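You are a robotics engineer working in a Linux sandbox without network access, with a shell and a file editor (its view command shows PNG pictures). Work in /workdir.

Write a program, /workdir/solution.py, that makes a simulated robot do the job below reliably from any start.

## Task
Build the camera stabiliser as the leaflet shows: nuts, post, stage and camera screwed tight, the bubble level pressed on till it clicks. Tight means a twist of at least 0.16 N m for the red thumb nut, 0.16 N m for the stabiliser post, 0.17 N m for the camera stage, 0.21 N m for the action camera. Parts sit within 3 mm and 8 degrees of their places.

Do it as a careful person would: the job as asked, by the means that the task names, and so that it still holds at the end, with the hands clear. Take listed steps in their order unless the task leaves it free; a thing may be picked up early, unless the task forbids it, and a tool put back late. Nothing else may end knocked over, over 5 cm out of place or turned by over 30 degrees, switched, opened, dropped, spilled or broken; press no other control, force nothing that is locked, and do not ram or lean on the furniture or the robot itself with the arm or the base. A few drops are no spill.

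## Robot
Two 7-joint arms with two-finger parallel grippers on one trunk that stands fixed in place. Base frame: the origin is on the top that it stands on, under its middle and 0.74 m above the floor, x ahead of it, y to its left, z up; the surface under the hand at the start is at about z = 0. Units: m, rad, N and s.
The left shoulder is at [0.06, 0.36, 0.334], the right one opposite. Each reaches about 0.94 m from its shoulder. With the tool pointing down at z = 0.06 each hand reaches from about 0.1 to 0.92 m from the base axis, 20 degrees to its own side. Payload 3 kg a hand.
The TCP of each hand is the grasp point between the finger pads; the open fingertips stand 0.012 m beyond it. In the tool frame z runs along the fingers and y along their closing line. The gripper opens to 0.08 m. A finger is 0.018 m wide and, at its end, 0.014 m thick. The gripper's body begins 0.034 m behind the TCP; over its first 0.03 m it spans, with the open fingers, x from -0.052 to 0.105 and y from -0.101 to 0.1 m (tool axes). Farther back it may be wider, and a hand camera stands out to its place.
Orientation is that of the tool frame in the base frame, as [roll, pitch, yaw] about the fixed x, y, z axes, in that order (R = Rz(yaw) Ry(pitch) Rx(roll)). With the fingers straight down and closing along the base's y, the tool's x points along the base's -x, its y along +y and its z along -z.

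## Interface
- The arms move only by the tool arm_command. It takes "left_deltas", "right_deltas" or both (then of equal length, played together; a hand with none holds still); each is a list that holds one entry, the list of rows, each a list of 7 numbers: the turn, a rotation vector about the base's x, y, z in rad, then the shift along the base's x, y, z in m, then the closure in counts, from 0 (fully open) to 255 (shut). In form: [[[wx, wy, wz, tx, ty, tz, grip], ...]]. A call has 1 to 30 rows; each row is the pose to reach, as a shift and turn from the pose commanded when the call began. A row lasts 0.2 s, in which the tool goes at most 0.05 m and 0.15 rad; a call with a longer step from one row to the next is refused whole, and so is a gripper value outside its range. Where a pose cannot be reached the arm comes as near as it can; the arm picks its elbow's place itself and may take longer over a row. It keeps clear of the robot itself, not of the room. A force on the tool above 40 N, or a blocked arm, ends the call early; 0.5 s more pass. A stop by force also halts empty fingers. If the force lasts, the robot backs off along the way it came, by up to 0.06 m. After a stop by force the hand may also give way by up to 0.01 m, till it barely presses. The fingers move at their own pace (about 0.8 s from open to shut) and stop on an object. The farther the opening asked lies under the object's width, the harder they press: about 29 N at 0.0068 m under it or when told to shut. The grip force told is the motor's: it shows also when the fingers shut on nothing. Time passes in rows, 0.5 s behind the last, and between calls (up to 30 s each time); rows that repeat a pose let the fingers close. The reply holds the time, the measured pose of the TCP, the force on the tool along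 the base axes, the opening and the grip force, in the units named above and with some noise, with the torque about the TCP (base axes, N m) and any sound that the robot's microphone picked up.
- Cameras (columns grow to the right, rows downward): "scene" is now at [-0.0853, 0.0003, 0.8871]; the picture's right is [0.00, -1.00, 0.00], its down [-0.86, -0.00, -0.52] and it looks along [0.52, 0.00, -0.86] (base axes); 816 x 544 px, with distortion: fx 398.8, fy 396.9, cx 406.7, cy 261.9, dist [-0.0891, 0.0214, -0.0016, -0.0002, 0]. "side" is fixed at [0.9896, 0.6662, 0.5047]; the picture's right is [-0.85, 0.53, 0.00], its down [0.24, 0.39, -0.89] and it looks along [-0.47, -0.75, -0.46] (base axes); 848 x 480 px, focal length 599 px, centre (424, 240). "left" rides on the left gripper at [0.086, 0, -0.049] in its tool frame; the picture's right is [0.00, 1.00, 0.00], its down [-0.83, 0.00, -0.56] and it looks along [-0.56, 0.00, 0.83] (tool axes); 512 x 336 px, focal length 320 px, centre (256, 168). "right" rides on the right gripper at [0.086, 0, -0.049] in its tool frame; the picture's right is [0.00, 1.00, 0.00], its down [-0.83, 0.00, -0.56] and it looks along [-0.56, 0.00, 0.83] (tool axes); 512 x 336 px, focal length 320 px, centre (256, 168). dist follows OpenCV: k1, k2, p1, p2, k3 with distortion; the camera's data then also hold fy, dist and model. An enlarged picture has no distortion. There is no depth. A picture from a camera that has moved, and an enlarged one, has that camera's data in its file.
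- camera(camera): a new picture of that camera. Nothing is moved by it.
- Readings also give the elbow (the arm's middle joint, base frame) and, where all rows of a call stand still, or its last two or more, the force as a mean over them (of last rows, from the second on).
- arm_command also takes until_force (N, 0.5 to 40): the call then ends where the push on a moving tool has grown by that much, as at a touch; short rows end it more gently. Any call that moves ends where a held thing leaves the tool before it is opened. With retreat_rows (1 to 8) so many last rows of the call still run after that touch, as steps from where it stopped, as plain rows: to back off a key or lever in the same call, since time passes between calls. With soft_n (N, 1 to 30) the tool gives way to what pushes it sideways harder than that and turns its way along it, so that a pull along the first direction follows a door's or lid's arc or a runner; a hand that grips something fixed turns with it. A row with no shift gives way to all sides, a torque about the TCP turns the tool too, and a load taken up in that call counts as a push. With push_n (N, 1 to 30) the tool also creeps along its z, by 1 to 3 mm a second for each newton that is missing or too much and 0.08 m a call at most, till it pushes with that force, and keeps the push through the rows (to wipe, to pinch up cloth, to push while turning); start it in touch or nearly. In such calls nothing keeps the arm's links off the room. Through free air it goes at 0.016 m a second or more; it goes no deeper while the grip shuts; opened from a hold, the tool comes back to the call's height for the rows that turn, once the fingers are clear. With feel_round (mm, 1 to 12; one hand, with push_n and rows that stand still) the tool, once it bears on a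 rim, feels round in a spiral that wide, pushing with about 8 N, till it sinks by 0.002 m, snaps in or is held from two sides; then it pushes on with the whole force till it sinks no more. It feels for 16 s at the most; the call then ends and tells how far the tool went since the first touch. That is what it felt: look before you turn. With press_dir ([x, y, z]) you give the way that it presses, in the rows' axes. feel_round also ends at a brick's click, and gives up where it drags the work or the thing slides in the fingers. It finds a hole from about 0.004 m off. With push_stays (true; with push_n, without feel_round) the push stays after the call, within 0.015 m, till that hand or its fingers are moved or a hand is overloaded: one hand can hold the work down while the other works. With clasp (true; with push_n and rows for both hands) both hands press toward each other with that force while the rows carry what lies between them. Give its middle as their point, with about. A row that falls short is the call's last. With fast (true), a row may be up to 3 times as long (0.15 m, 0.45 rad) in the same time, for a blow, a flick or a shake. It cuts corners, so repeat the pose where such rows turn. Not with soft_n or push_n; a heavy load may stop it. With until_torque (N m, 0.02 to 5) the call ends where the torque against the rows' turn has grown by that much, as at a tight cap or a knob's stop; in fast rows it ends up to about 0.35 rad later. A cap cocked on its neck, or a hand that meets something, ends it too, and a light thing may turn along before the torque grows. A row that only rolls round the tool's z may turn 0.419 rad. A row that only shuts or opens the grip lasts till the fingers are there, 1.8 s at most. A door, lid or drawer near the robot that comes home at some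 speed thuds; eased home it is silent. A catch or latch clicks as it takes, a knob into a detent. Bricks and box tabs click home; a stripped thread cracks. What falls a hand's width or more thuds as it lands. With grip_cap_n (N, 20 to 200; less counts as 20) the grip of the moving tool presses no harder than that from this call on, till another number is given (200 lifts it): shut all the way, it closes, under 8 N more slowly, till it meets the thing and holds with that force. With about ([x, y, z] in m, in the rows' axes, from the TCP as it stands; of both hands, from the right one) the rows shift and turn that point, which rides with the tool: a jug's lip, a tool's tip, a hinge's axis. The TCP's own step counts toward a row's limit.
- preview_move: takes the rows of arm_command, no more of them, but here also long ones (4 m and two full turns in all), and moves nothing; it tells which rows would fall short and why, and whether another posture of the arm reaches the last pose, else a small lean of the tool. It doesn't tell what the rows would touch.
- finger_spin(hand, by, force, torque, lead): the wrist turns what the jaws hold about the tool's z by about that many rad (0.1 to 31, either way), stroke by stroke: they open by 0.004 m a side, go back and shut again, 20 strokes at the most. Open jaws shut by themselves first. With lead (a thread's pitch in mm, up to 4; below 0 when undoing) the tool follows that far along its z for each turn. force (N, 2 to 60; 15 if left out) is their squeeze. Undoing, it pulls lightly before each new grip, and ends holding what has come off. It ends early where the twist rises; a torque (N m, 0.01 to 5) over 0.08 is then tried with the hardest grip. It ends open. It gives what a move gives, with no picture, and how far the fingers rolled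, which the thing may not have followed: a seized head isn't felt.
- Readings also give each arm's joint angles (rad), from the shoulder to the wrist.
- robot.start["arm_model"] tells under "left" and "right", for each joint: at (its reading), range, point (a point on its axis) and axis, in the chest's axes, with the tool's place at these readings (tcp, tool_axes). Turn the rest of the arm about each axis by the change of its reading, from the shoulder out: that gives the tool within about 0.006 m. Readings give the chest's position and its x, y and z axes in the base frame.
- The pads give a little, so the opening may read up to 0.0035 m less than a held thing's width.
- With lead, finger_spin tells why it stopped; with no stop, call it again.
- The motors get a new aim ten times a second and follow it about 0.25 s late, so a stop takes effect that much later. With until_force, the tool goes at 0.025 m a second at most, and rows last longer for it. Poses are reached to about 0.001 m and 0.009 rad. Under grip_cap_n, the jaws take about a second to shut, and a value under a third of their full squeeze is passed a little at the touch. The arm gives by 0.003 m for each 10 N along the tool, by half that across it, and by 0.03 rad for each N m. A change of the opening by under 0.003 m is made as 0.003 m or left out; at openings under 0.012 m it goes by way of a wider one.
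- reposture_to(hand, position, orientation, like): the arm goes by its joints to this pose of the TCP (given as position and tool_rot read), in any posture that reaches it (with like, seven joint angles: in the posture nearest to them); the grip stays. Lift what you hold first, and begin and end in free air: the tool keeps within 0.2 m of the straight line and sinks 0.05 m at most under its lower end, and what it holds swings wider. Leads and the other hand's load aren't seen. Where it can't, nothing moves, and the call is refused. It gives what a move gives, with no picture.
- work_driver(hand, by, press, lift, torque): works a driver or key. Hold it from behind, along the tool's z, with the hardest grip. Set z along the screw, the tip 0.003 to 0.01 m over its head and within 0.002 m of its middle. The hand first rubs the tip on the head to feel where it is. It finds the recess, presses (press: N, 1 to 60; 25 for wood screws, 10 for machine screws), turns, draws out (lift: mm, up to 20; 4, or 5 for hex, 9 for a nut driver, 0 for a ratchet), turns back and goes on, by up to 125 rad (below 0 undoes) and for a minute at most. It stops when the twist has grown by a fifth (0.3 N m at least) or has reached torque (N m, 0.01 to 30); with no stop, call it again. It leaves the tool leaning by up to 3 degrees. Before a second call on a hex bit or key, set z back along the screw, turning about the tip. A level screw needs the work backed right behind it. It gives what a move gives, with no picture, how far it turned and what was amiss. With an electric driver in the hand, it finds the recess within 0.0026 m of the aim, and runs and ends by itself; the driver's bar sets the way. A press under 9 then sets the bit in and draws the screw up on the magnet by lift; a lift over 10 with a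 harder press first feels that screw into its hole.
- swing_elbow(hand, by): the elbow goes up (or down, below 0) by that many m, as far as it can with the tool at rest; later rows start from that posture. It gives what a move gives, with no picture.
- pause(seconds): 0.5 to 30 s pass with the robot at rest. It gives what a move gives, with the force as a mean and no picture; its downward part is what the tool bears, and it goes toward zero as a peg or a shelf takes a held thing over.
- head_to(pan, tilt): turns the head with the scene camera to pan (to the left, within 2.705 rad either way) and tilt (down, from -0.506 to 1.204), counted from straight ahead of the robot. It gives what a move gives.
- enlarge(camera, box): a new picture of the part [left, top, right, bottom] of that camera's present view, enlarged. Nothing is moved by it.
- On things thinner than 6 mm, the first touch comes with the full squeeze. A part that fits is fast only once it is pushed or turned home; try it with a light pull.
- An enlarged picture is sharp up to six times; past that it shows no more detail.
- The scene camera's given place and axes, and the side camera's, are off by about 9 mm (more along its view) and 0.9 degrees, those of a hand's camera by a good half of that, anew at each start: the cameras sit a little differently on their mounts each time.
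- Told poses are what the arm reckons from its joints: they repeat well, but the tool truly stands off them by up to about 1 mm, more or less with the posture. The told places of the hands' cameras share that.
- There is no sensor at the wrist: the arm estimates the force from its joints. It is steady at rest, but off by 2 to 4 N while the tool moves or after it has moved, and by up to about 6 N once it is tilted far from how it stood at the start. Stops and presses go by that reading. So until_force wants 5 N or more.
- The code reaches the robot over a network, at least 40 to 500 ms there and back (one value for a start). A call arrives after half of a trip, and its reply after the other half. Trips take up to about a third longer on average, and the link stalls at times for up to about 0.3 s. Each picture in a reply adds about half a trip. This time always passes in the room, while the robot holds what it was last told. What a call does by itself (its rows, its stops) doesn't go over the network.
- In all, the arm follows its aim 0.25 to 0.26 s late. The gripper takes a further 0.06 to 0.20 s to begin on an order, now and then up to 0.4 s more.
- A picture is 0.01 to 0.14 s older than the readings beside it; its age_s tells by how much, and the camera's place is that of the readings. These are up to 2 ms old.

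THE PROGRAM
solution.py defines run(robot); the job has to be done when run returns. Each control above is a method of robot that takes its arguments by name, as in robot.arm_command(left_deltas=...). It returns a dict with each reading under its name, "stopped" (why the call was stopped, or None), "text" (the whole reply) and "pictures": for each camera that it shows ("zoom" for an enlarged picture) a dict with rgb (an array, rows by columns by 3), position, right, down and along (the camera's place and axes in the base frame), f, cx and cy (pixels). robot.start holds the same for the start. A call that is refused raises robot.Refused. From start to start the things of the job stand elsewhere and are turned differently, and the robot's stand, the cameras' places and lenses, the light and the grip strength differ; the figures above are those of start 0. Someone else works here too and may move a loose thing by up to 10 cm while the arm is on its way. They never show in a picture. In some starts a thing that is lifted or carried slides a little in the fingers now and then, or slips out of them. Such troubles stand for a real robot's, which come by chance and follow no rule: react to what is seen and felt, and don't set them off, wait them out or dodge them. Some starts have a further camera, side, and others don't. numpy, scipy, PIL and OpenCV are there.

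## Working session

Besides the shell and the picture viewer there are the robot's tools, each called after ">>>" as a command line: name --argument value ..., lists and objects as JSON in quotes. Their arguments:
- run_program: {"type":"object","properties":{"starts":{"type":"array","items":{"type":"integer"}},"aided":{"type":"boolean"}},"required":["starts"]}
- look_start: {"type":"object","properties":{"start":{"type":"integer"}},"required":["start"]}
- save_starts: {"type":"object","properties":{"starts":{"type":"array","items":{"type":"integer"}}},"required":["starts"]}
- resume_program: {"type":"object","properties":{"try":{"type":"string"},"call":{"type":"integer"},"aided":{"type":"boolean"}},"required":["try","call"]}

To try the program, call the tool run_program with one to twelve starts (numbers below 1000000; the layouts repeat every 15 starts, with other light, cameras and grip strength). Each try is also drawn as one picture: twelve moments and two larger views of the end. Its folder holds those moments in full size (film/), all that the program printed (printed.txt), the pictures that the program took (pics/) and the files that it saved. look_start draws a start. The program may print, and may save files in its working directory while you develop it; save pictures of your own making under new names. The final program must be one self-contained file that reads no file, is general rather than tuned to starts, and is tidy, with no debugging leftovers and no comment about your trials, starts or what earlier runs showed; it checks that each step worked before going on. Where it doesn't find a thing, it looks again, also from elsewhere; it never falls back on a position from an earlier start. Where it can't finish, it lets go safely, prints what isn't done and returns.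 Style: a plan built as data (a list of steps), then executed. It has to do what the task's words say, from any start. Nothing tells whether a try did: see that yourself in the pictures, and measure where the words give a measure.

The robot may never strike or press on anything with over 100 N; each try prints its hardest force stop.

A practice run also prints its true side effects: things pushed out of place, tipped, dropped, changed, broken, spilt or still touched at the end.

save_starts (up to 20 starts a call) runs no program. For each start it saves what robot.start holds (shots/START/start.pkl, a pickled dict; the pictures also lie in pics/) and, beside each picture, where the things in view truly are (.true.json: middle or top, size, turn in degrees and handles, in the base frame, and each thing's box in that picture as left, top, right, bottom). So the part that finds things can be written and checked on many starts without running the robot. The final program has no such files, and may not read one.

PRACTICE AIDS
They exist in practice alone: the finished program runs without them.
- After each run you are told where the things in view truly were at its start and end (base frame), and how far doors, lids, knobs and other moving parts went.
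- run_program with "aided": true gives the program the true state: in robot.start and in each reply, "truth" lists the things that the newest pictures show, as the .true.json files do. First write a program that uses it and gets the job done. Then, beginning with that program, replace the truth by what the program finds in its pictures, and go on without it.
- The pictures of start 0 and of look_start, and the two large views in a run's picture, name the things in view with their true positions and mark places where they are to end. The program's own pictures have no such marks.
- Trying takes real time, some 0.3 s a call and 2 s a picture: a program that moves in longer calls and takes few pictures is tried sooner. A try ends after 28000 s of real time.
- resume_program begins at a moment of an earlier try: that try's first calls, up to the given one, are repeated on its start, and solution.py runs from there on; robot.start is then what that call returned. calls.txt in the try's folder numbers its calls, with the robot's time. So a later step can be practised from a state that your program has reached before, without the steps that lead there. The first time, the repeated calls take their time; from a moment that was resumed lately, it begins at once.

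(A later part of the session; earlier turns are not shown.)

>>> run_program --starts '[69,70,71,72,73,74,75,76,77,78,79,80]' --aided true

```text
start 69: the program ran to its end; ended at 1372 s after 748 calls; force stops 0; side effects: none; picture: runs/028_start69/film.png
truly, at the start (base frame, m): large counterweight middle [0.392, -0.129, 0.017], turned -108.0 degrees; large counterweight middle [0.399, 0.078, 0.017], turned -99.0 degrees; small counterweight middle [0.508, -0.092, 0.017], turned 88.0 degrees; large counterweight middle [0.321, 0.059, 0.005], turned -37.0 degrees; large counterweight middle [0.319, -0.203, 0.005], turned 64.0 degrees; small counterweight middle [0.413, -0.259, 0.012], turned -157.0 degrees; bearing ring middle [0.643, 0.204, 0.016], turned 59.0 degrees; gimbal handle middle [0.512, 0.443, 0.02], turned -86.0 degrees; top collar middle [0.557, 0.084, 0.018], turned 34.0 degrees; red thumb nut middle [0.458, -0.179, 0.019], turned -138.0 degrees; red thumb nut middle [0.376, -0.037, 0.019], turned 156.0 degrees; stabiliser post middle [0.41, 0.3, 0.095], turned 90.0 degrees; camera stage middle [0.354, 0.246, 0.026], turned -104.0 degrees; action camera middle [0.506, 0.253, 0.032], turned -143.0 degrees; bubble level middle [0.66, 0.413, 0.019], turned -141.0 degrees; stabiliser foot middle [0.495, 0.1, 0.039], turned 90.0 degrees
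truly, at the end (base frame, m): large counterweight middle [0.497, 0.172, 0.039], turned 173.0 degrees; large counterweight middle [0.497, 0.172, 0.029], turned -85.0 degrees; small counterweight middle [0.497, 0.172, 0.048], turned -168.0 degrees; large counterweight middle [0.496, 0.028, 0.029], turned 34.0 degrees; large counterweight middle [0.495, 0.028, 0.039], turned -29.0 degrees; small counterweight middle [0.495, 0.028, 0.048], turned -67.0 degrees; bearing ring middle [0.496, 0.1, 0.143], turned -38.0 degrees; gimbal handle middle [0.521, 0.1, 0.127], turned 89.0 degrees; top collar middle [0.497, 0.1, 0.173], turned 82.0 degrees; red thumb nut middle [0.496, 0.028, 0.06], turned 163.0 degrees; red thumb nut middle [0.497, 0.172, 0.06], turned 112.0 degrees; stabiliser post middle [0.496, 0.1, 0.107], turned -93.0 degrees; camera stage middle [0.496, 0.1, 0.193], turned -60.0 degrees; action camera middle [0.5, 0.1, 0.227], turned 91.0 degrees; bubble level middle [0.496, 0.1, 0.253], turned 141.0 degrees; orange patch lead middle [0.34, 0.65, 0.003]
put on a large counterweight: the large counterweight slipped out of the fingers
screw on the camera: the action camera slipped out of the fingers
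left 0 t 1371.8 wall 2356

start 70: the program ran to its end; ended at 591 s after 306 calls; force stops 0; side effects: none; picture: runs/028_start70/film.png
truly, at the start (base frame, m): large counterweight middle [0.392, -0.093, 0.017], turned 114.0 degrees; large counterweight middle [0.374, -0.181, 0.017], turned 74.0 degrees; small counterweight middle [0.565, -0.338, 0.017], turned 143.0 degrees; large counterweight middle [0.404, -0.25, 0.017], turned 14.0 degrees; large counterweight middle [0.608, -0.132, 0.017], turned -1.0 degrees; small counterweight middle [0.65, -0.049, 0.017], turned -141.0 degrees; bearing ring middle [0.459, 0.349, 0.016], turned 58.0 degrees; gimbal handle middle [0.568, 0.165, 0.026], turned -97.0 degrees; top collar middle [0.671, 0.098, 0.013], turned 57.0 degrees; red thumb nut middle [0.463, -0.392, 0.007], turned 39.0 degrees; red thumb nut middle [0.566, -0.27, 0.019], turned 37.0 degrees; stabiliser post middle [0.41, 0.2, 0.095], turned 90.0 degrees; camera stage middle [0.389, 0.094, 0.026], turned 94.0 degrees; action camera middle [0.601, 0.302, 0.032], turned -51.0 degrees; bubble level middle [0.631, 0.054, 0.019], turned 126.0 degrees; stabiliser foot middle [0.495, 0.0, 0.039], turned 90.0 degrees
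truly, at the end (base frame, m): large counterweight middle [0.496, 0.072, 0.029], turned 51.0 degrees; large counterweight middle [0.495, -0.072, 0.029], turned -17.0 degrees; small counterweight middle [0.565, -0.338, 0.017], turned 143.0 degrees; large counterweight middle [0.496, 0.072, 0.039], turned -11.0 degrees; large counterweight middle [0.538, -0.091, 0.024], turned -54.0 degrees; small counterweight middle [0.65, -0.049, 0.017], turned -141.0 degrees; bearing ring middle [0.459, 0.349, 0.016], turned 58.0 degrees; gimbal handle middle [0.568, 0.165, 0.026], turned -97.0 degrees; top collar middle [0.671, 0.098, 0.013], turned 57.0 degrees; red thumb nut middle [0.463, -0.392, 0.007], turned 39.0 degrees; red thumb nut middle [0.566, -0.27, 0.019], turned 37.0 degrees; stabiliser post middle [0.41, 0.2, 0.095], turned 90.0 degrees; camera stage middle [0.389, 0.094, 0.026], turned 94.0 degrees; action camera middle [0.601, 0.302, 0.032], turned -51.0 degrees; bubble level middle [0.631, 0.054, 0.019], turned 126.0 degrees; tour t-shirt middle [0.286, -0.486, 0.035], its own corners (two of the hem, then the upper outer ends) [[0.262, -0.426, 0.001], [0.309, -0.477, 0.001], [0.275, -0.592, 0.001], [0.247, -0.511, 0.001]], the middle of its top edge [0.264, -0.502, 0.077], 17% lying open
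put on a large counterweight: the large counterweight slipped out of the fingers
put on a large counterweight: the large counterweight slipped out of the fingers
put on a large counterweight: the large counterweight is not where it was seen
put on a large counterweight: the large counterweight is not where it was seen
put on a large counterweight: the large counterweight is not where it was seen
put on a large counterweight: the large counterweight is not where it was seen
put on a large counterweight: the two views of the large counterweight do not agree
put on a large counterweight: the two views of the large counterweight do not agree
put on a large counterweight: the two views of the large counterweight do not agree
put on a large counterweight: the large counterweight is not where it was seen
put on a large counterweight: the large counterweight is not where it was seen
put on a large counterweight: no large counterweight is to be seen
left 16 t 590.6 wall 815

start 71: the program ran to its end; ended at 1801 s after 931 calls; force stops 0; side effects: none; picture: runs/028_start71/film.png
truly, at the start (base frame, m): large counterweight middle [0.391, -0.092, 0.017], turned -54.0 degrees; large counterweight middle [0.359, -0.225, 0.017], turned -98.0 degrees; small counterweight middle [0.629, -0.192, 0.017], turned 173.0 degrees; large counterweight middle [0.513, -0.28, 0.017], turned -95.0 degrees; large counterweight middle [0.591, -0.058, 0.017], turned -98.0 degrees; small counterweight middle [0.372, -0.289, 0.017], turned 58.0 degrees; bearing ring middle [0.664, 0.218, 0.016], turned -164.0 degrees; gimbal handle middle [0.364, 0.108, 0.026], turned 92.0 degrees; top collar middle [0.561, 0.01, 0.018], turned -27.0 degrees; red thumb nut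 middle [0.627, -0.115, 0.019], turned 55.0 degrees; red thumb nut middle [0.643, -0.377, 0.007], turned -152.0 degrees; stabiliser post middle [0.41, 0.2, 0.095], turned 90.0 degrees; camera stage middle [0.534, 0.161, 0.026], turned -171.0 degrees; action camera middle [0.551, 0.261, 0.032], turned 157.0 degrees; bubble level middle [0.64, 0.174, 0.019], turned -105.0 degrees; stabiliser foot middle [0.495, 0.0, 0.039], turned 90.0 degrees
truly, at the end (base frame, m): large counterweight middle [0.493, -0.073, 0.029], turned -121.0 degrees; large counterweight middle [0.503, 0.071, 0.039], turned -175.0 degrees; small counterweight middle [0.502, 0.071, 0.048], turned -99.0 degrees; large counterweight middle [0.493, -0.073, 0.039], turned -4.0 degrees; large counterweight middle [0.502, 0.07, 0.029], turned -73.0 degrees; small counterweight middle [0.493, -0.073, 0.048], turned 9.0 degrees; bearing ring middle [0.497, -0.001, 0.144], turned 166.0 degrees; gimbal handle middle [0.523, -0.003, 0.126], turned 86.0 degrees; top collar middle [0.498, -0.001, 0.173], turned -145.0 degrees; red thumb nut middle [0.502, 0.071, 0.06], turned -161.0 degrees; red thumb nut middle [0.493, -0.073, 0.06], turned -22.0 degrees; stabiliser post middle [0.498, -0.001, 0.107], turned -150.0 degrees; camera stage middle [0.498, -0.001, 0.193], turned -25.0 degrees; action camera middle [0.501, -0.001, 0.227], turned 90.0 degrees; bubble level middle [0.498, -0.001, 0.254], turned -136.0 degrees; tour t-shirt middle [0.286, -0.486, 0.035], its own corners (two of the hem, then the upper outer ends) [[0.262, -0.426, 0.001], [0.309, -0.477, 0.001], [0.275, -0.592, 0.001], [0.247, -0.511, 0.001]], the middle of its top edge [0.264, -0.502, 0.077], 17% lying open
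put on a large counterweight: the large counterweight slipped out of the fingers
put on the handle: the work is not where it was
put on the handle: the work is not where it was
put on the handle: the work is not where it was
put on the handle: the work is not where it was
put on the handle: the work is not where it was
put on the handle: the work is not where it was
put on the handle: the work is not where it was
put on the handle: the work is not where it was
put on the handle: the work is not where it was
put on the collar: the two views of the top collar do not agree
left 0 t 1801.0 wall 2919

start 72: the program ran to its end; ended at 1789 s after 886 calls; force stops 0; side effects: none; picture: runs/028_start72/film.png
truly, at the start (base frame, m): large counterweight middle [0.371, -0.273, 0.017], turned -156.0 degrees; large counterweight middle [0.637, -0.135, 0.017], turned 74.0 degrees; small counterweight middle [0.421, -0.099, 0.017], turned 6.0 degrees; large counterweight middle [0.385, -0.199, 0.017], turned -1.0 degrees; large counterweight middle [0.374, -0.393, 0.005], turned 114.0 degrees; small counterweight middle [0.313, -0.109, 0.005], turned -159.0 degrees; bearing ring middle [0.658, 0.023, 0.016], turned 134.0 degrees; gimbal handle middle [0.307, 0.121, 0.015], turned 25.0 degrees; top collar middle [0.419, 0.052, 0.018], turned -67.0 degrees; red thumb nut middle [0.455, -0.199, 0.019], turned 15.0 degrees; red thumb nut middle [0.326, -0.185, 0.007], turned -65.0 degrees; stabiliser post middle [0.41, 0.2, 0.095], turned 90.0 degrees; camera stage middle [0.371, 0.254, 0.026], turned 9.0 degrees; action camera middle [0.603, 0.151, 0.032], turned -25.0 degrees; bubble level middle [0.585, 0.046, 0.019], turned 42.0 degrees;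 stabiliser foot middle [0.495, 0.0, 0.039], turned 90.0 degrees
truly, at the end (base frame, m): large counterweight middle [0.505, 0.072, 0.039], turned 137.0 degrees; large counterweight middle [0.505, 0.072, 0.029], turned -5.0 degrees; small counterweight middle [0.505, 0.072, 0.048], turned -42.0 degrees; large counterweight middle [0.488, -0.071, 0.029], turned -37.0 degrees; large counterweight middle [0.488, -0.071, 0.039], turned -179.0 degrees; small counterweight middle [0.487, -0.071, 0.048], turned 166.0 degrees; bearing ring middle [0.496, 0.0, 0.144], turned -150.0 degrees; gimbal handle middle [0.521, -0.003, 0.126], turned 83.0 degrees; top collar middle [0.496, 0.0, 0.173], turned -67.0 degrees; red thumb nut middle [0.505, 0.072, 0.06], turned 152.0 degrees; red thumb nut middle [0.487, -0.071, 0.06], turned -138.0 degrees; stabiliser post middle [0.496, 0.0, 0.107], turned -150.0 degrees; camera stage middle [0.496, 0.0, 0.193], turned -160.0 degrees; action camera middle [0.5, 0.0, 0.227], turned 86.0 degrees; bubble level middle [0.496, 0.0, 0.253], turned 113.0 degrees; tour t-shirt middle [0.286, -0.486, 0.035], its own corners (two of the hem, then the upper outer ends) [[0.262, -0.426, 0.001], [0.309, -0.477, 0.001], [0.275, -0.592, 0.001], [0.247, -0.511, 0.001]], the middle of its top edge [0.264, -0.502, 0.077], 17% lying open
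put on a large counterweight: the large counterweight slipped out of the fingers
put on a large counterweight: the large counterweight slipped out of the fingers
put on a large counterweight: the arm was held up on its way
put on a large counterweight: the large counterweight has moved
screw on the stage: the camera stage slipped out of the fingers
left 0 t 1788.6 wall 2743

start 73: the program ran to its end; ended at 1522 s after 800 calls; force stops 0; side effects: none; picture: runs/028_start73/film.png
truly, at the start (base frame, m): large counterweight middle [0.405, -0.395, 0.017], turned 90.0 degrees; large counterweight middle [0.614, -0.152, 0.017], turned 114.0 degrees; small counterweight middle [0.647, -0.509, 0.005], turned 15.0 degrees; large counterweight middle [0.569, -0.243, 0.017], turned 122.0 degrees; large counterweight middle [0.474, -0.391, 0.017], turned -29.0 degrees; small counterweight middle [0.424, -0.151, 0.017], turned -94.0 degrees; bearing ring middle [0.663, -0.231, 0.016], turned -115.0 degrees; gimbal handle middle [0.351, 0.217, 0.02], turned 170.0 degrees; top collar middle [0.674, 0.091, 0.012], turned -53.0 degrees; red thumb nut middle [0.387, -0.477, 0.007], turned 82.0 degrees; red thumb nut middle [0.475, -0.227, 0.019], turned -3.0 degrees; stabiliser post middle [0.41, 0.1, 0.095], turned 90.0 degrees; camera stage middle [0.358, 0.014, 0.026], turned 17.0 degrees; action camera middle [0.54, 0.153, 0.032], turned -48.0 degrees; bubble level middle [0.412, -0.064, 0.019], turned -164.0 degrees; stabiliser foot middle [0.495, -0.1, 0.039], turned 90.0 degrees
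truly, at the end (base frame, m): large counterweight middle [0.496, -0.173, 0.039], turned 75.0 degrees; large counterweight middle [0.497, -0.03, 0.029], turned 50.0 degrees; small counterweight middle [0.496, -0.174, 0.048], turned 108.0 degrees; large counterweight middle [0.496, -0.174, 0.029], turned 51.0 degrees; large counterweight middle [0.497, -0.03, 0.039], turned -71.0 degrees; small counterweight middle [0.497, -0.029, 0.048], turned -96.0 degrees; bearing ring middle [0.495, -0.101, 0.143], turned -31.0 degrees; gimbal handle middle [0.521, -0.103, 0.127], turned 86.0 degrees; top collar middle [0.496, -0.101, 0.173], turned -95.0 degrees; red thumb nut middle [0.496, -0.173, 0.06], turned -127.0 degrees; red thumb nut middle [0.496, -0.029, 0.06], turned 86.0 degrees; stabiliser post middle [0.496, -0.101, 0.107], turned -147.0 degrees; camera stage middle [0.496, -0.101, 0.193], turned -27.0 degrees; action camera middle [0.499, -0.101, 0.227], turned 93.0 degrees; bubble level middle [0.496, -0.101, 0.253], turned 166.0 degrees; tour t-shirt middle [0.286, -0.586, 0.035], its own corners (two of the hem, then the upper outer ends) [[0.262, -0.526, 0.001], [0.309, -0.577, 0.001], [0.275, -0.692, 0.001], [0.247, -0.611, 0.001]], the middle of its top edge [0.265, -0.602, 0.077], 17% lying open
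put on the handle: the gimbal handle slipped out of the fingers
left 0 t 1521.9 wall 2632

start 74: the program ran to its end; ended at 1434 s after 792 calls; force stops 0; side effects: none; picture: runs/028_start74/film.png
truly, at the start (base frame, m): large counterweight middle [0.278, -0.369, 0.005], turned -67.0 degrees; large counterweight middle [0.416, -0.383, 0.017], turned -41.0 degrees; small counterweight middle [0.625, -0.323, 0.017], turned 87.0 degrees; large counterweight middle [0.374, -0.205, 0.017], turned -16.0 degrees; large counterweight middle [0.563, -0.314, 0.017], turned -178.0 degrees; small counterweight middle [0.643, -0.143, 0.017], turned 179.0 degrees; bearing ring middle [0.674, 0.065, 0.011], turned 155.0 degrees; gimbal handle middle [0.408, 0.047, 0.026], turned 29.0 degrees; top collar middle [0.456, 0.22, 0.018], turned -134.0 degrees; red thumb nut middle [0.564, -0.427, 0.019], turned -50.0 degrees; red thumb nut middle [0.569, -0.169, 0.019], turned 161.0 degrees; stabiliser post middle [0.41, 0.1, 0.095], turned 90.0 degrees; camera stage middle [0.509, 0.139, 0.026], turned 134.0 degrees; action camera middle [0.61, 0.086, 0.032], turned 111.0 degrees; bubble level middle [0.556, -0.118, 0.019], turned 142.0 degrees; stabiliser foot middle [0.495, -0.1, 0.039], turned 90.0 degrees
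truly, at the end (base frame, m): large counterweight middle [0.49, -0.173, 0.039], turned -131.0 degrees; large counterweight middle [0.503, -0.029, 0.039], turned -105.0 degrees; small counterweight middle [0.49, -0.173, 0.048], turned 161.0 degrees; large counterweight middle [0.503, -0.03, 0.029], turned 72.0 degrees; large counterweight middle [0.49, -0.173, 0.029], turned 85.0 degrees; small counterweight middle [0.502, -0.029, 0.048], turned -112.0 degrees; bearing ring middle [0.496, -0.101, 0.144], turned 91.0 degrees; gimbal handle middle [0.521, -0.103, 0.126], turned 86.0 degrees; top collar middle [0.496, -0.101, 0.173], turned -109.0 degrees; red thumb nut middle [0.49, -0.173, 0.06], turned 61.0 degrees; red thumb nut middle [0.502, -0.029, 0.06], turned -100.0 degrees; stabiliser post middle [0.496, -0.101, 0.107], turned -155.0 degrees; camera stage middle [0.496, -0.101, 0.193], turned 43.0 degrees; action camera middle [0.5, -0.101, 0.227], turned 87.0 degrees; bubble level middle [0.496, -0.101, 0.253], turned 124.0 degrees; tour t-shirt middle [0.286, -0.586, 0.035], its own corners (two of the hem, then the upper outer ends) [[0.262, -0.526, 0.001], [0.309, -0.577, 0.001], [0.276, -0.692, 0.001], [0.247, -0.61, 0.001]], the middle of its top edge [0.265, -0.602, 0.077], 17% lying open
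put on a large counterweight: the large counterweight has moved
put on a large counterweight: the large counterweight slipped out of the fingers
left 0 t 1433.9 wall 2507

start 75: the program ran to its end; ended at 1678 s after 774 calls; force stops 0; side effects: none; picture: runs/028_start75/film.png
truly, at the start (base frame, m): large counterweight middle [0.311, -0.319, 0.005], turned -131.0 degrees; large counterweight middle [0.411, -0.161, 0.017], turned -104.0 degrees; small counterweight middle [0.495, -0.149, 0.017], turned 82.0 degrees; large counterweight middle [0.621, -0.231, 0.017], turned -150.0 degrees; large counterweight middle [0.571, -0.392, 0.005], turned 117.0 degrees; small counterweight middle [0.426, -0.358, 0.013], turned 2.0 degrees; bearing ring middle [0.671, -0.051, 0.012], turned -159.0 degrees; gimbal handle middle [0.395, 0.27, 0.052], turned -147.0 degrees; top collar middle [0.641, 0.302, 0.018], turned -47.0 degrees; red thumb nut middle [0.374, -0.051, 0.019], turned -92.0 degrees; red thumb nut middle [0.331, -0.241, 0.013], turned 81.0 degrees; stabiliser post middle [0.41, 0.2, 0.095], turned 90.0 degrees; camera stage middle [0.484, 0.296, 0.026], turned 102.0 degrees; action camera middle [0.551, 0.274, 0.032], turned 89.0 degrees; bubble level middle [0.655, 0.109, 0.019], turned -105.0 degrees; stabiliser foot middle [0.495, 0.0, 0.039], turned 90.0 degrees
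truly, at the end (base frame, m): large counterweight middle [0.507, 0.069, 0.039], turned 175.0 degrees; large counterweight middle [0.507, 0.069, 0.029], turned -128.0 degrees; small counterweight middle [0.507, 0.069, 0.048], turned -14.0 degrees; large counterweight middle [0.486, -0.074, 0.029], turned -82.0 degrees; large counterweight middle [0.486, -0.073, 0.039], turned -174.0 degrees; small counterweight middle [0.486, -0.073, 0.048], turned 11.0 degrees; bearing ring middle [0.496, -0.002, 0.143], turned 11.0 degrees; gimbal handle middle [0.521, -0.005, 0.127], turned 82.0 degrees; top collar middle [0.496, -0.002, 0.173], turned -8.0 degrees; red thumb nut middle [0.507, 0.069, 0.06], turned -140.0 degrees; red thumb nut middle [0.486, -0.073, 0.06], turned -175.0 degrees; stabiliser post middle [0.497, -0.002, 0.107], turned 24.0 degrees; camera stage middle [0.497, -0.002, 0.193], turned 154.0 degrees; action camera middle [0.5, -0.003, 0.227], turned 83.0 degrees; bubble level middle [0.497, -0.002, 0.253], turned -72.0 degrees; tour t-shirt middle [0.286, -0.486, 0.035], its own corners (two of the hem, then the upper outer ends) [[0.262, -0.426, 0.001], [0.309, -0.477, 0.001], [0.275, -0.592, 0.001], [0.247, -0.511, 0.001]], the middle of its top edge [0.265, -0.502, 0.077], 17% lying open
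put on a large counterweight: the large counterweight slipped out of the fingers
put on a large counterweight: the large counterweight slipped out of the fingers
left 0 t 1677.6 wall 2684

start 76: the program ran to its end; ended at 1927 s after 871 calls; force stops 0; side effects: none; picture: runs/028_start76/film.png
truly, at the start (base frame, m): large counterweight middle [0.63, -0.295, 0.017], turned 69.0 degrees; large counterweight middle [0.332, -0.467, 0.011], turned 168.0 degrees; small counterweight middle [0.376, -0.366, 0.017], turned -1.0 degrees; large counterweight middle [0.582, -0.505, 0.005], turned 66.0 degrees; large counterweight middle [0.585, -0.395, 0.017], turned 144.0 degrees; small counterweight middle [0.298, -0.373, 0.005], turned 19.0 degrees; bearing ring middle [0.648, 0.237, 0.016], turned 28.0 degrees; gimbal handle middle [0.48, 0.174, 0.026], turned -58.0 degrees; top collar middle [0.618, 0.138, 0.018], turned -149.0 degrees; red thumb nut middle [0.613, -0.186, 0.019], turned -155.0 degrees; red thumb nut middle [0.486, -0.459, 0.012], turned -59.0 degrees; stabiliser post middle [0.41, 0.1, 0.095], turned 90.0 degrees; camera stage middle [0.498, 0.107, 0.026], turned 151.0 degrees; action camera middle [0.347, 0.131, 0.032], turned -121.0 degrees; bubble level middle [0.607, -0.068, 0.019], turned -95.0 degrees; red patch plug middle [0.433, 0.339, 0.007], turned -25.0 degrees
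truly, at the end (base frame, m): large counterweight middle [0.502, -0.031, 0.029], turned 154.0 degrees; large counterweight middle [0.501, -0.031, 0.039], turned 163.0 degrees; small counterweight middle [0.502, -0.03, 0.048], turned -41.0 degrees; large counterweight middle [0.489, -0.174, 0.039], turned 136.0 degrees; large counterweight middle [0.49, -0.174, 0.029], turned -131.0 degrees; small counterweight middle [0.489, -0.173, 0.048], turned 89.0 degrees; bearing ring middle [0.496, -0.102, 0.144], turned -65.0 degrees; gimbal handle middle [0.521, -0.104, 0.126], turned 86.0 degrees; top collar middle [0.496, -0.102, 0.173], turned -79.0 degrees; red thumb nut middle [0.502, -0.031, 0.06], turned -43.0 degrees; red thumb nut middle [0.49, -0.174, 0.06], turned 33.0 degrees; stabiliser post middle [0.496, -0.102, 0.107], turned -157.0 degrees; camera stage middle [0.496, -0.102, 0.193], turned 59.0 degrees; action camera middle [0.499, -0.102, 0.227], turned 88.0 degrees; bubble level middle [0.496, -0.102, 0.253], turned -28.0 degrees; tour t-shirt middle [0.286, -0.586, 0.035], its own corners (two of the hem, then the upper outer ends) [[0.262, -0.526, 0.001], [0.309, -0.577, 0.001], [0.275, -0.692, 0.001], [0.247, -0.611, 0.001]], the middle of its top edge [0.264, -0.602, 0.077], 17% lying open
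put on a small counterweight: the small counterweight slipped out of the fingers
put on a small counterweight: the small counterweight has moved
put on the handle: the work is not where it was
left 0 t 1926.9 wall 2990

start 77: the program ran to its end; ended at 1489 s after 717 calls; force stops 0; side effects: none; picture: runs/028_start77/film.png
truly, at the start (base frame, m): large counterweight middle [0.59, -0.055, 0.017], turned -90.0 degrees; large counterweight middle [0.472, -0.225, 0.017], turned 42.0 degrees; small counterweight middle [0.304, -0.273, 0.005], turned 148.0 degrees; large counterweight middle [0.402, -0.356, 0.015], turned -125.0 degrees; large counterweight middle [0.567, -0.416, 0.005], turned -33.0 degrees; small counterweight middle [0.611, -0.164, 0.017], turned -88.0 degrees; bearing ring middle [0.521, 0.341, 0.016], turned -9.0 degrees; gimbal handle middle [0.293, 0.26, 0.014], turned 146.0 degrees; top collar middle [0.62, 0.031, 0.018], turned 68.0 degrees; red thumb nut middle [0.632, -0.372, 0.007], turned -25.0 degrees; red thumb nut middle [0.452, -0.132, 0.019], turned -91.0 degrees; stabiliser post middle [0.41, 0.2, 0.095], turned 90.0 degrees; camera stage middle [0.382, 0.078, 0.026], turned 119.0 degrees; action camera middle [0.56, 0.176, 0.032], turned -178.0 degrees; bubble level middle [0.402, 0.012, 0.019], turned 0.0 degrees; stabiliser foot middle [0.495, 0.0, 0.039], turned 90.0 degrees
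truly, at the end (base frame, m): large counterweight middle [0.504, 0.072, 0.029], turned -155.0 degrees; large counterweight middle [0.489, -0.072, 0.029], turned 113.0 degrees; small counterweight middle [0.488, -0.072, 0.048], turned -129.0 degrees; large counterweight middle [0.504, 0.071, 0.039], turned -53.0 degrees; large counterweight middle [0.489, -0.071, 0.039], turned 36.0 degrees; small counterweight middle [0.503, 0.072, 0.048], turned 158.0 degrees; bearing ring middle [0.496, 0.0, 0.143], turned -93.0 degrees; gimbal handle middle [0.521, -0.002, 0.127], turned 84.0 degrees; top collar middle [0.496, 0.0, 0.173], turned 102.0 degrees; red thumb nut middle [0.488, -0.072, 0.06], turned 126.0 degrees; red thumb nut middle [0.503, 0.072, 0.06], turned -116.0 degrees; stabiliser post middle [0.496, 0.0, 0.107], turned -145.0 degrees; camera stage middle [0.496, 0.0, 0.193], turned -80.0 degrees; action camera middle [0.499, 0.0, 0.227], turned 87.0 degrees; bubble level middle [0.496, 0.0, 0.253], turned -35.0 degrees; tour t-shirt middle [0.287, -0.486, 0.035], its own corners (two of the hem, then the upper outer ends) [[0.262, -0.426, 0.001], [0.309, -0.477, 0.001], [0.276, -0.592, 0.001], [0.247, -0.51, 0.001]], the middle of its top edge [0.265, -0.502, 0.077], 17% lying open
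put on a small counterweight: the small counterweight has moved
left 0 t 1489.3 wall 2497

start 78: the program ran to its end; ended at 1621 s after 759 calls; force stops 0; side effects: none; picture: runs/028_start78/film.png
truly, at the start (base frame, m): large counterweight middle [0.641, -0.276, 0.017], turned 5.0 degrees; large counterweight middle [0.315, -0.053, 0.005], turned 48.0 degrees; small counterweight middle [0.526, -0.389, 0.005], turned -36.0 degrees; large counterweight middle [0.42, -0.099, 0.017], turned -99.0 degrees; large counterweight middle [0.45, -0.397, 0.005], turned -14.0 degrees; small counterweight middle [0.36, -0.126, 0.017], turned -91.0 degrees; bearing ring middle [0.64, 0.161, 0.016], turned 86.0 degrees; gimbal handle middle [0.286, 0.246, 0.014], turned -170.0 degrees; top collar middle [0.435, 0.311, 0.018], turned 153.0 degrees; red thumb nut middle [0.351, -0.32, 0.019], turned -131.0 degrees; red thumb nut middle [0.635, -0.13, 0.019], turned -20.0 degrees; stabiliser post middle [0.41, 0.2, 0.095], turned 90.0 degrees; camera stage middle [0.39, 0.111, 0.026], turned 117.0 degrees; action camera middle [0.511, 0.246, 0.032], turned 102.0 degrees; bubble level middle [0.57, 0.021, 0.019], turned -154.0 degrees; tour t-shirt middle [0.286, -0.486, 0.035], its own corners (two of the hem, then the upper outer ends) [[0.262, -0.426, 0.001], [0.309, -0.477, 0.001], [0.275, -0.592, 0.001], [0.247, -0.511, 0.001]], the middle of its top edge [0.264, -0.502, 0.077], 17% lying open
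truly, at the end (base frame, m): large counterweight middle [0.5, 0.07, 0.039], turned -82.0 degrees; large counterweight middle [0.495, -0.073, 0.029], turned -21.0 degrees; small counterweight middle [0.495, -0.073, 0.048], turned 38.0 degrees; large counterweight middle [0.501, 0.07, 0.029], turned 19.0 degrees; large counterweight middle [0.495, -0.074, 0.039], turned 59.0 degrees; small counterweight middle [0.501, 0.071, 0.048], turned 178.0 degrees; bearing ring middle [0.498, -0.002, 0.144], turned -2.0 degrees; gimbal handle middle [0.523, -0.003, 0.126], turned 87.0 degrees; top collar middle [0.498, -0.002, 0.173], turned -122.0 degrees; red thumb nut middle [0.495, -0.073, 0.06], turned -46.0 degrees; red thumb nut middle [0.5, 0.07, 0.06], turned 125.0 degrees; stabiliser post middle [0.498, -0.002, 0.107], turned 78.0 degrees; camera stage middle [0.498, -0.002, 0.193], turned -129.0 degrees; action camera middle [0.501, -0.002, 0.227], turned 88.0 degrees; bubble level middle [0.498, -0.002, 0.253], turned 174.0 degrees; tour t-shirt middle [0.286, -0.486, 0.035], its own corners (two of the hem, then the upper outer ends) [[0.262, -0.426, 0.001], [0.309, -0.477, 0.001], [0.275, -0.592, 0.001], [0.247, -0.511, 0.001]], the middle of its top edge [0.264, -0.502, 0.077], 17% lying open
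put on a large counterweight: the large counterweight slipped out of the fingers
left 0 t 1621.0 wall 2553

start 79: the program ran to its end; ended at 1758 s after 845 calls; force stops 1, the hardest at 40 N; side effects: none; picture: runs/028_start79/film.png
truly, at the start (base frame, m): large counterweight middle [0.464, -0.23, 0.017], turned -125.0 degrees; large counterweight middle [0.291, -0.277, 0.005], turned -38.0 degrees; small counterweight middle [0.575, -0.354, 0.014], turned -171.0 degrees; large counterweight middle [0.338, -0.108, 0.014], turned 137.0 degrees; large counterweight middle [0.645, -0.184, 0.017], turned 28.0 degrees; small counterweight middle [0.47, -0.314, 0.017], turned 48.0 degrees; bearing ring middle [0.378, 0.324, 0.016], turned -86.0 degrees; gimbal handle middle [0.307, 0.241, 0.015], turned 24.0 degrees; top collar middle [0.335, 0.046, 0.012], turned 131.0 degrees; red thumb nut middle [0.336, -0.356, 0.01], turned -21.0 degrees; red thumb nut middle [0.645, -0.364, 0.007], turned 118.0 degrees; stabiliser post middle [0.41, 0.2, 0.095], turned 90.0 degrees; camera stage middle [0.409, 0.098, 0.026], turned -137.0 degrees; action camera middle [0.532, 0.161, 0.032], turned 36.0 degrees; bubble level middle [0.636, 0.015, 0.019], turned 111.0 degrees; tour t-shirt middle [0.286, -0.486, 0.035], its own corners (two of the hem, then the upper outer ends) [[0.262, -0.426, 0.001], [0.309, -0.477, 0.001], [0.275, -0.592, 0.001], [0.247, -0.511, 0.001]], the middle of its top edge [0.264, -0.502, 0.077], 17% lying open
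truly, at the end (base frame, m): large counterweight middle [0.489, -0.074, 0.029], turned 154.0 degrees; large counterweight middle [0.489, -0.073, 0.039], turned 35.0 degrees; small counterweight middle [0.489, -0.074, 0.048], turned -151.0 degrees; large counterweight middle [0.501, 0.07, 0.029], turned -130.0 degrees; large counterweight middle [0.501, 0.07, 0.039], turned -65.0 degrees; small counterweight middle [0.5, 0.07, 0.048], turned 73.0 degrees; bearing ring middle [0.494, -0.002, 0.144], turned -177.0 degrees; gimbal handle middle [0.52, -0.004, 0.126], turned 85.0 degrees; top collar middle [0.495, -0.002, 0.173], turned 29.0 degrees; red thumb nut middle [0.501, 0.07, 0.06], turned -43.0 degrees; red thumb nut middle [0.489, -0.074, 0.06], turned -93.0 degrees; stabiliser post middle [0.495, -0.002, 0.107], turned 64.0 degrees; camera stage middle [0.495, -0.002, 0.193], turned -38.0 degrees; action camera middle [0.498, -0.002, 0.227], turned 87.0 degrees; bubble level middle [0.495, -0.002, 0.253], turned 98.0 degrees; tour t-shirt middle [0.286, -0.486, 0.035], its own corners (two of the hem, then the upper outer ends) [[0.262, -0.426, 0.001], [0.309, -0.477, 0.001], [0.275, -0.592, 0.001], [0.247, -0.511, 0.001]], the middle of its top edge [0.264, -0.502, 0.077], 17% lying open
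screw on a thumb nut: found no way to take the red thumb nut
left 0 t 1758.1 wall 3184

start 80: the program ran to its end; ended at 1709 s after 770 calls; force stops 0; side effects: none; picture: runs/028_start80/film.png
truly, at the start (base frame, m): large counterweight middle [0.574, -0.135, 0.017], turned 63.0 degrees; large counterweight middle [0.378, -0.227, 0.017], turned -4.0 degrees; small counterweight middle [0.419, -0.105, 0.017], turned 56.0 degrees; large counterweight middle [0.624, -0.225, 0.017], turned -132.0 degrees; large counterweight middle [0.349, -0.072, 0.017], turned 142.0 degrees; small counterweight middle [0.391, -0.167, 0.017], turned 96.0 degrees; bearing ring middle [0.545, 0.301, 0.016], turned -135.0 degrees; gimbal handle middle [0.296, 0.151, 0.014], turned 161.0 degrees; top collar middle [0.576, 0.033, 0.018], turned 37.0 degrees; red thumb nut middle [0.567, -0.3, 0.019], turned 173.0 degrees; red thumb nut middle [0.519, -0.37, 0.007], turned -117.0 degrees; stabiliser post middle [0.41, 0.2, 0.095], turned 90.0 degrees; camera stage middle [0.466, 0.201, 0.026], turned 66.0 degrees; action camera middle [0.336, 0.288, 0.029], turned 6.0 degrees; bubble level middle [0.624, 0.365, 0.011], turned -6.0 degrees; stabiliser foot middle [0.495, 0.0, 0.039], turned 90.0 degrees
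truly, at the end (base frame, m): large counterweight middle [0.5, 0.071, 0.029], turned -11.0 degrees; large counterweight middle [0.5, 0.071, 0.039], turned -31.0 degrees; small counterweight middle [0.5, 0.072, 0.048], turned 0.0 degrees; large counterweight middle [0.498, -0.073, 0.039], turned 150.0 degrees; large counterweight middle [0.498, -0.073, 0.029], turned 51.0 degrees; small counterweight middle [0.498, -0.072, 0.048], turned 44.0 degrees; bearing ring middle [0.499, -0.001, 0.144], turned 161.0 degrees; gimbal handle middle [0.524, 0.0, 0.126], turned 90.0 degrees; top collar middle [0.499, -0.001, 0.173], turned 111.0 degrees; red thumb nut middle [0.5, 0.071, 0.06], turned -62.0 degrees; red thumb nut middle [0.498, -0.073, 0.06], turned 11.0 degrees; stabiliser post middle [0.499, -0.001, 0.107], turned -138.0 degrees; camera stage middle [0.499, -0.001, 0.193], turned -43.0 degrees; action camera middle [0.502, -0.001, 0.227], turned 89.0 degrees; bubble level middle [0.499, -0.001, 0.253], turned 43.0 degrees; tour t-shirt middle [0.286, -0.486, 0.035], its own corners (two of the hem, then the upper outer ends) [[0.262, -0.426, 0.001], [0.309, -0.477, 0.001], [0.276, -0.592, 0.001], [0.247, -0.51, 0.001]], the middle of its top edge [0.265, -0.502, 0.077], 17% lying open
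left 0 t 1708.5 wall 2666
```

```bash
cd /workdir && grep -n "FAILED\|=== STEP" runs/028_start70/log.txt | head -40; ls runs/028_start70 | head -80; cat dev/fl.py
```

```text
1:    0    0.0  === STEP 0 look round wall 0
27:    9    7.1  === STEP 1 tune the hand cameras wall 72
87:   41   74.9  === STEP 2 put on a large counterweight wall 144
120:   62  107.5  === STEP 3 put on a large counterweight wall 188
162:   80  131.8  === STEP 3 put on a large counterweight wall 222
194:  100  167.9  === STEP 4 put on a large counterweight wall 267
209:  111  182.9   FAILED the large counterweight slipped out of the fingers
237:  117  189.6  === STEP 4 put on a large counterweight wall 306
268:  136  225.8  === STEP 5 put on a large counterweight wall 349
272:  138  228.3    FAILED the large counterweight is not where it was seen
273:  138  228.3   FAILED the large counterweight is not where it was seen
301:  145  236.0  === STEP 5 put on a large counterweight wall 373
306:  148  253.6    FAILED the large counterweight is not where it was seen
307:  148  253.6   FAILED the large counterweight is not where it was seen
335:  155  263.4  === STEP 5 put on a large counterweight wall 409
340:  158  281.7    FAILED the large counterweight is not where it was seen
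341:  158  281.7   FAILED the large counterweight is not where it was seen
367:  165  291.1  === STEP 5 put on a large counterweight wall 440
415:  176  318.4    FAILED the large counterweight is not where it was seen
416:  176  318.4   FAILED the large counterweight is not where it was seen
444:  183  324.4  === STEP 5 put on a large counterweight wall 492
471:  190  349.8    FAILED the two views of the large counterweight do not agree
472:  190  349.8   FAILED the two views of the large counterweight do not agree
500:  197  357.3  === STEP 5 put on a large counterweight wall 547
528:  205  387.9    FAILED the two views of the large counterweight do not agree
529:  205  387.9   FAILED the two views of the large counterweight do not agree
558:  212  398.0  === STEP 5 put on a large counterweight wall 602
564:  217  419.1    FAILED the two views of the large counterweight do not agree
565:  217  419.1   FAILED the two views of the large counterweight do not agree
591:  224  429.1  === STEP 5 put on a large counterweight wall 635
617:  230  452.3    FAILED the large counterweight is not where it was seen
618:  230  452.3   FAILED the large counterweight is not where it was seen
645:  237  461.6  === STEP 5 put on a large counterweight wall 678
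701:  262  515.1    FAILED the large counterweight is not where it was seen
702:  262  515.1   FAILED the large counterweight is not where it was seen
729:  269  522.7  === STEP 5 put on a large counterweight wall 745
787:  302  584.7   FAILED no large counterweight is to be seen
calls.txt
film
film.png
log.txt
pics
printed.txt
solution.py
state01.txt
state02.txt
state03.txt
state04.txt
state05.txt
v0009_1_first_survey.jpg
v0009_2_first_survey.jpg
v0009_3_first_survey.jpg
v0023_4_calibrate.jpg
v0023_5_calibrate.jpg
v0023_6_calibrate.jpg
v0041_7_calibrate.jpg
v0041_8_calibrate.jpg
v0041_9_calibrate.jpg
v0045_10_examine.jpg
v0045_11_examine.jpg
v0050_12_grip.jpg
v0054_13_line_up.jpg
v0062_14_sight.jpg
v0066_15_examine.jpg
v0066_16_examine.jpg
v0071_17_grip.jpg
v0080_18_survey.jpg
v0080_19_survey.jpg
v0084_20_examine.jpg
v0084_21_examine.jpg
v0089_22_grip.jpg
v0093_23_line_up.jpg
v0100_24_sight.jpg
v0104_25_examine.jpg
v0104_26_examine.jpg
v0109_27_grip.jpg
v0117_28_survey.jpg
v0117_29_survey.jpg
v0121_30_examine.jpg
v0121_31_examine.jpg
v0126_32_grip.jpg
v0130_33_line_up.jpg
v0136_34_sight.jpg
v0138_35_failed_examine.jpg
v0145_36_survey.jpg
v0145_37_survey.jpg
v0145_38_survey.jpg
v0148_39_failed_examine.jpg
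v0155_40_survey.jpg
v0155_41_survey.jpg
v0155_42_survey.jpg
v0158_43_failed_examine.jpg
v0165_44_survey.jpg
v0165_45_survey.jpg
v0165_46_survey.jpg
v0168_47_survey.jpg
v0168_48_survey.jpg
v0168_49_survey.jpg
v0174_50_search.jpg
v0174_51_search.jpg
v0174_52_search.jpg
v0176_53_failed_examine.jpg
v0183_54_survey.jpg
v0183_55_survey.jpg
v0183_56_survey.jpg
v0186_57_survey.jpg
v0186_58_survey.jpg
v0186_59_survey.jpg
v0190_60_failed_examine.jpg
v0190_61_failed_examine.jpg
v0197_62_survey.jpg
v0197_63_survey.jpg
v0197_64_survey.jpg
v0200_65_survey.jpg
v0200_66_survey.jpg
v0200_67_survey.jpg
v0205_68_failed_examine.jpg
import sys,re
# usage: fl.py run from to [width]  : compact log between calls, without survey listings
run,a,b=sys.argv[1],int(sys.argv[2]),int(sys.argv[3]); w=int(sys.argv[4]) if len(sys.argv)>4 else 210
skip=None
for l in open('/workdir/runs/%s/log.txt'%run):
    m=re.match(r' *(\d+) +[\d.]+ ( *)(.*)',l)
    if not m or not a<=int(m[1])<=b: continue
    t=m[3]
    if t.startswith(('> survey','> search','> calibrate','> first')): skip=len(m[2])
    elif skip is not None and len(m[2])<=skip: skip=None
    if skip is not None and re.search(r' s[01]\.\d\d',t) and not t.startswith(('work','like')): continue
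    t=re.sub(r' T \[.*?\]','',t) if '-T' not in sys.argv else t
    t=re.sub(r'; the commanded pose.*?(?=\||$)','',t); t=re.sub(r' +',' ',t).replace('[ ','[').replace(' ]',']').replace('counterweight','cw').replace('stabiliser ','')
    print(m[1],t[:w])
```

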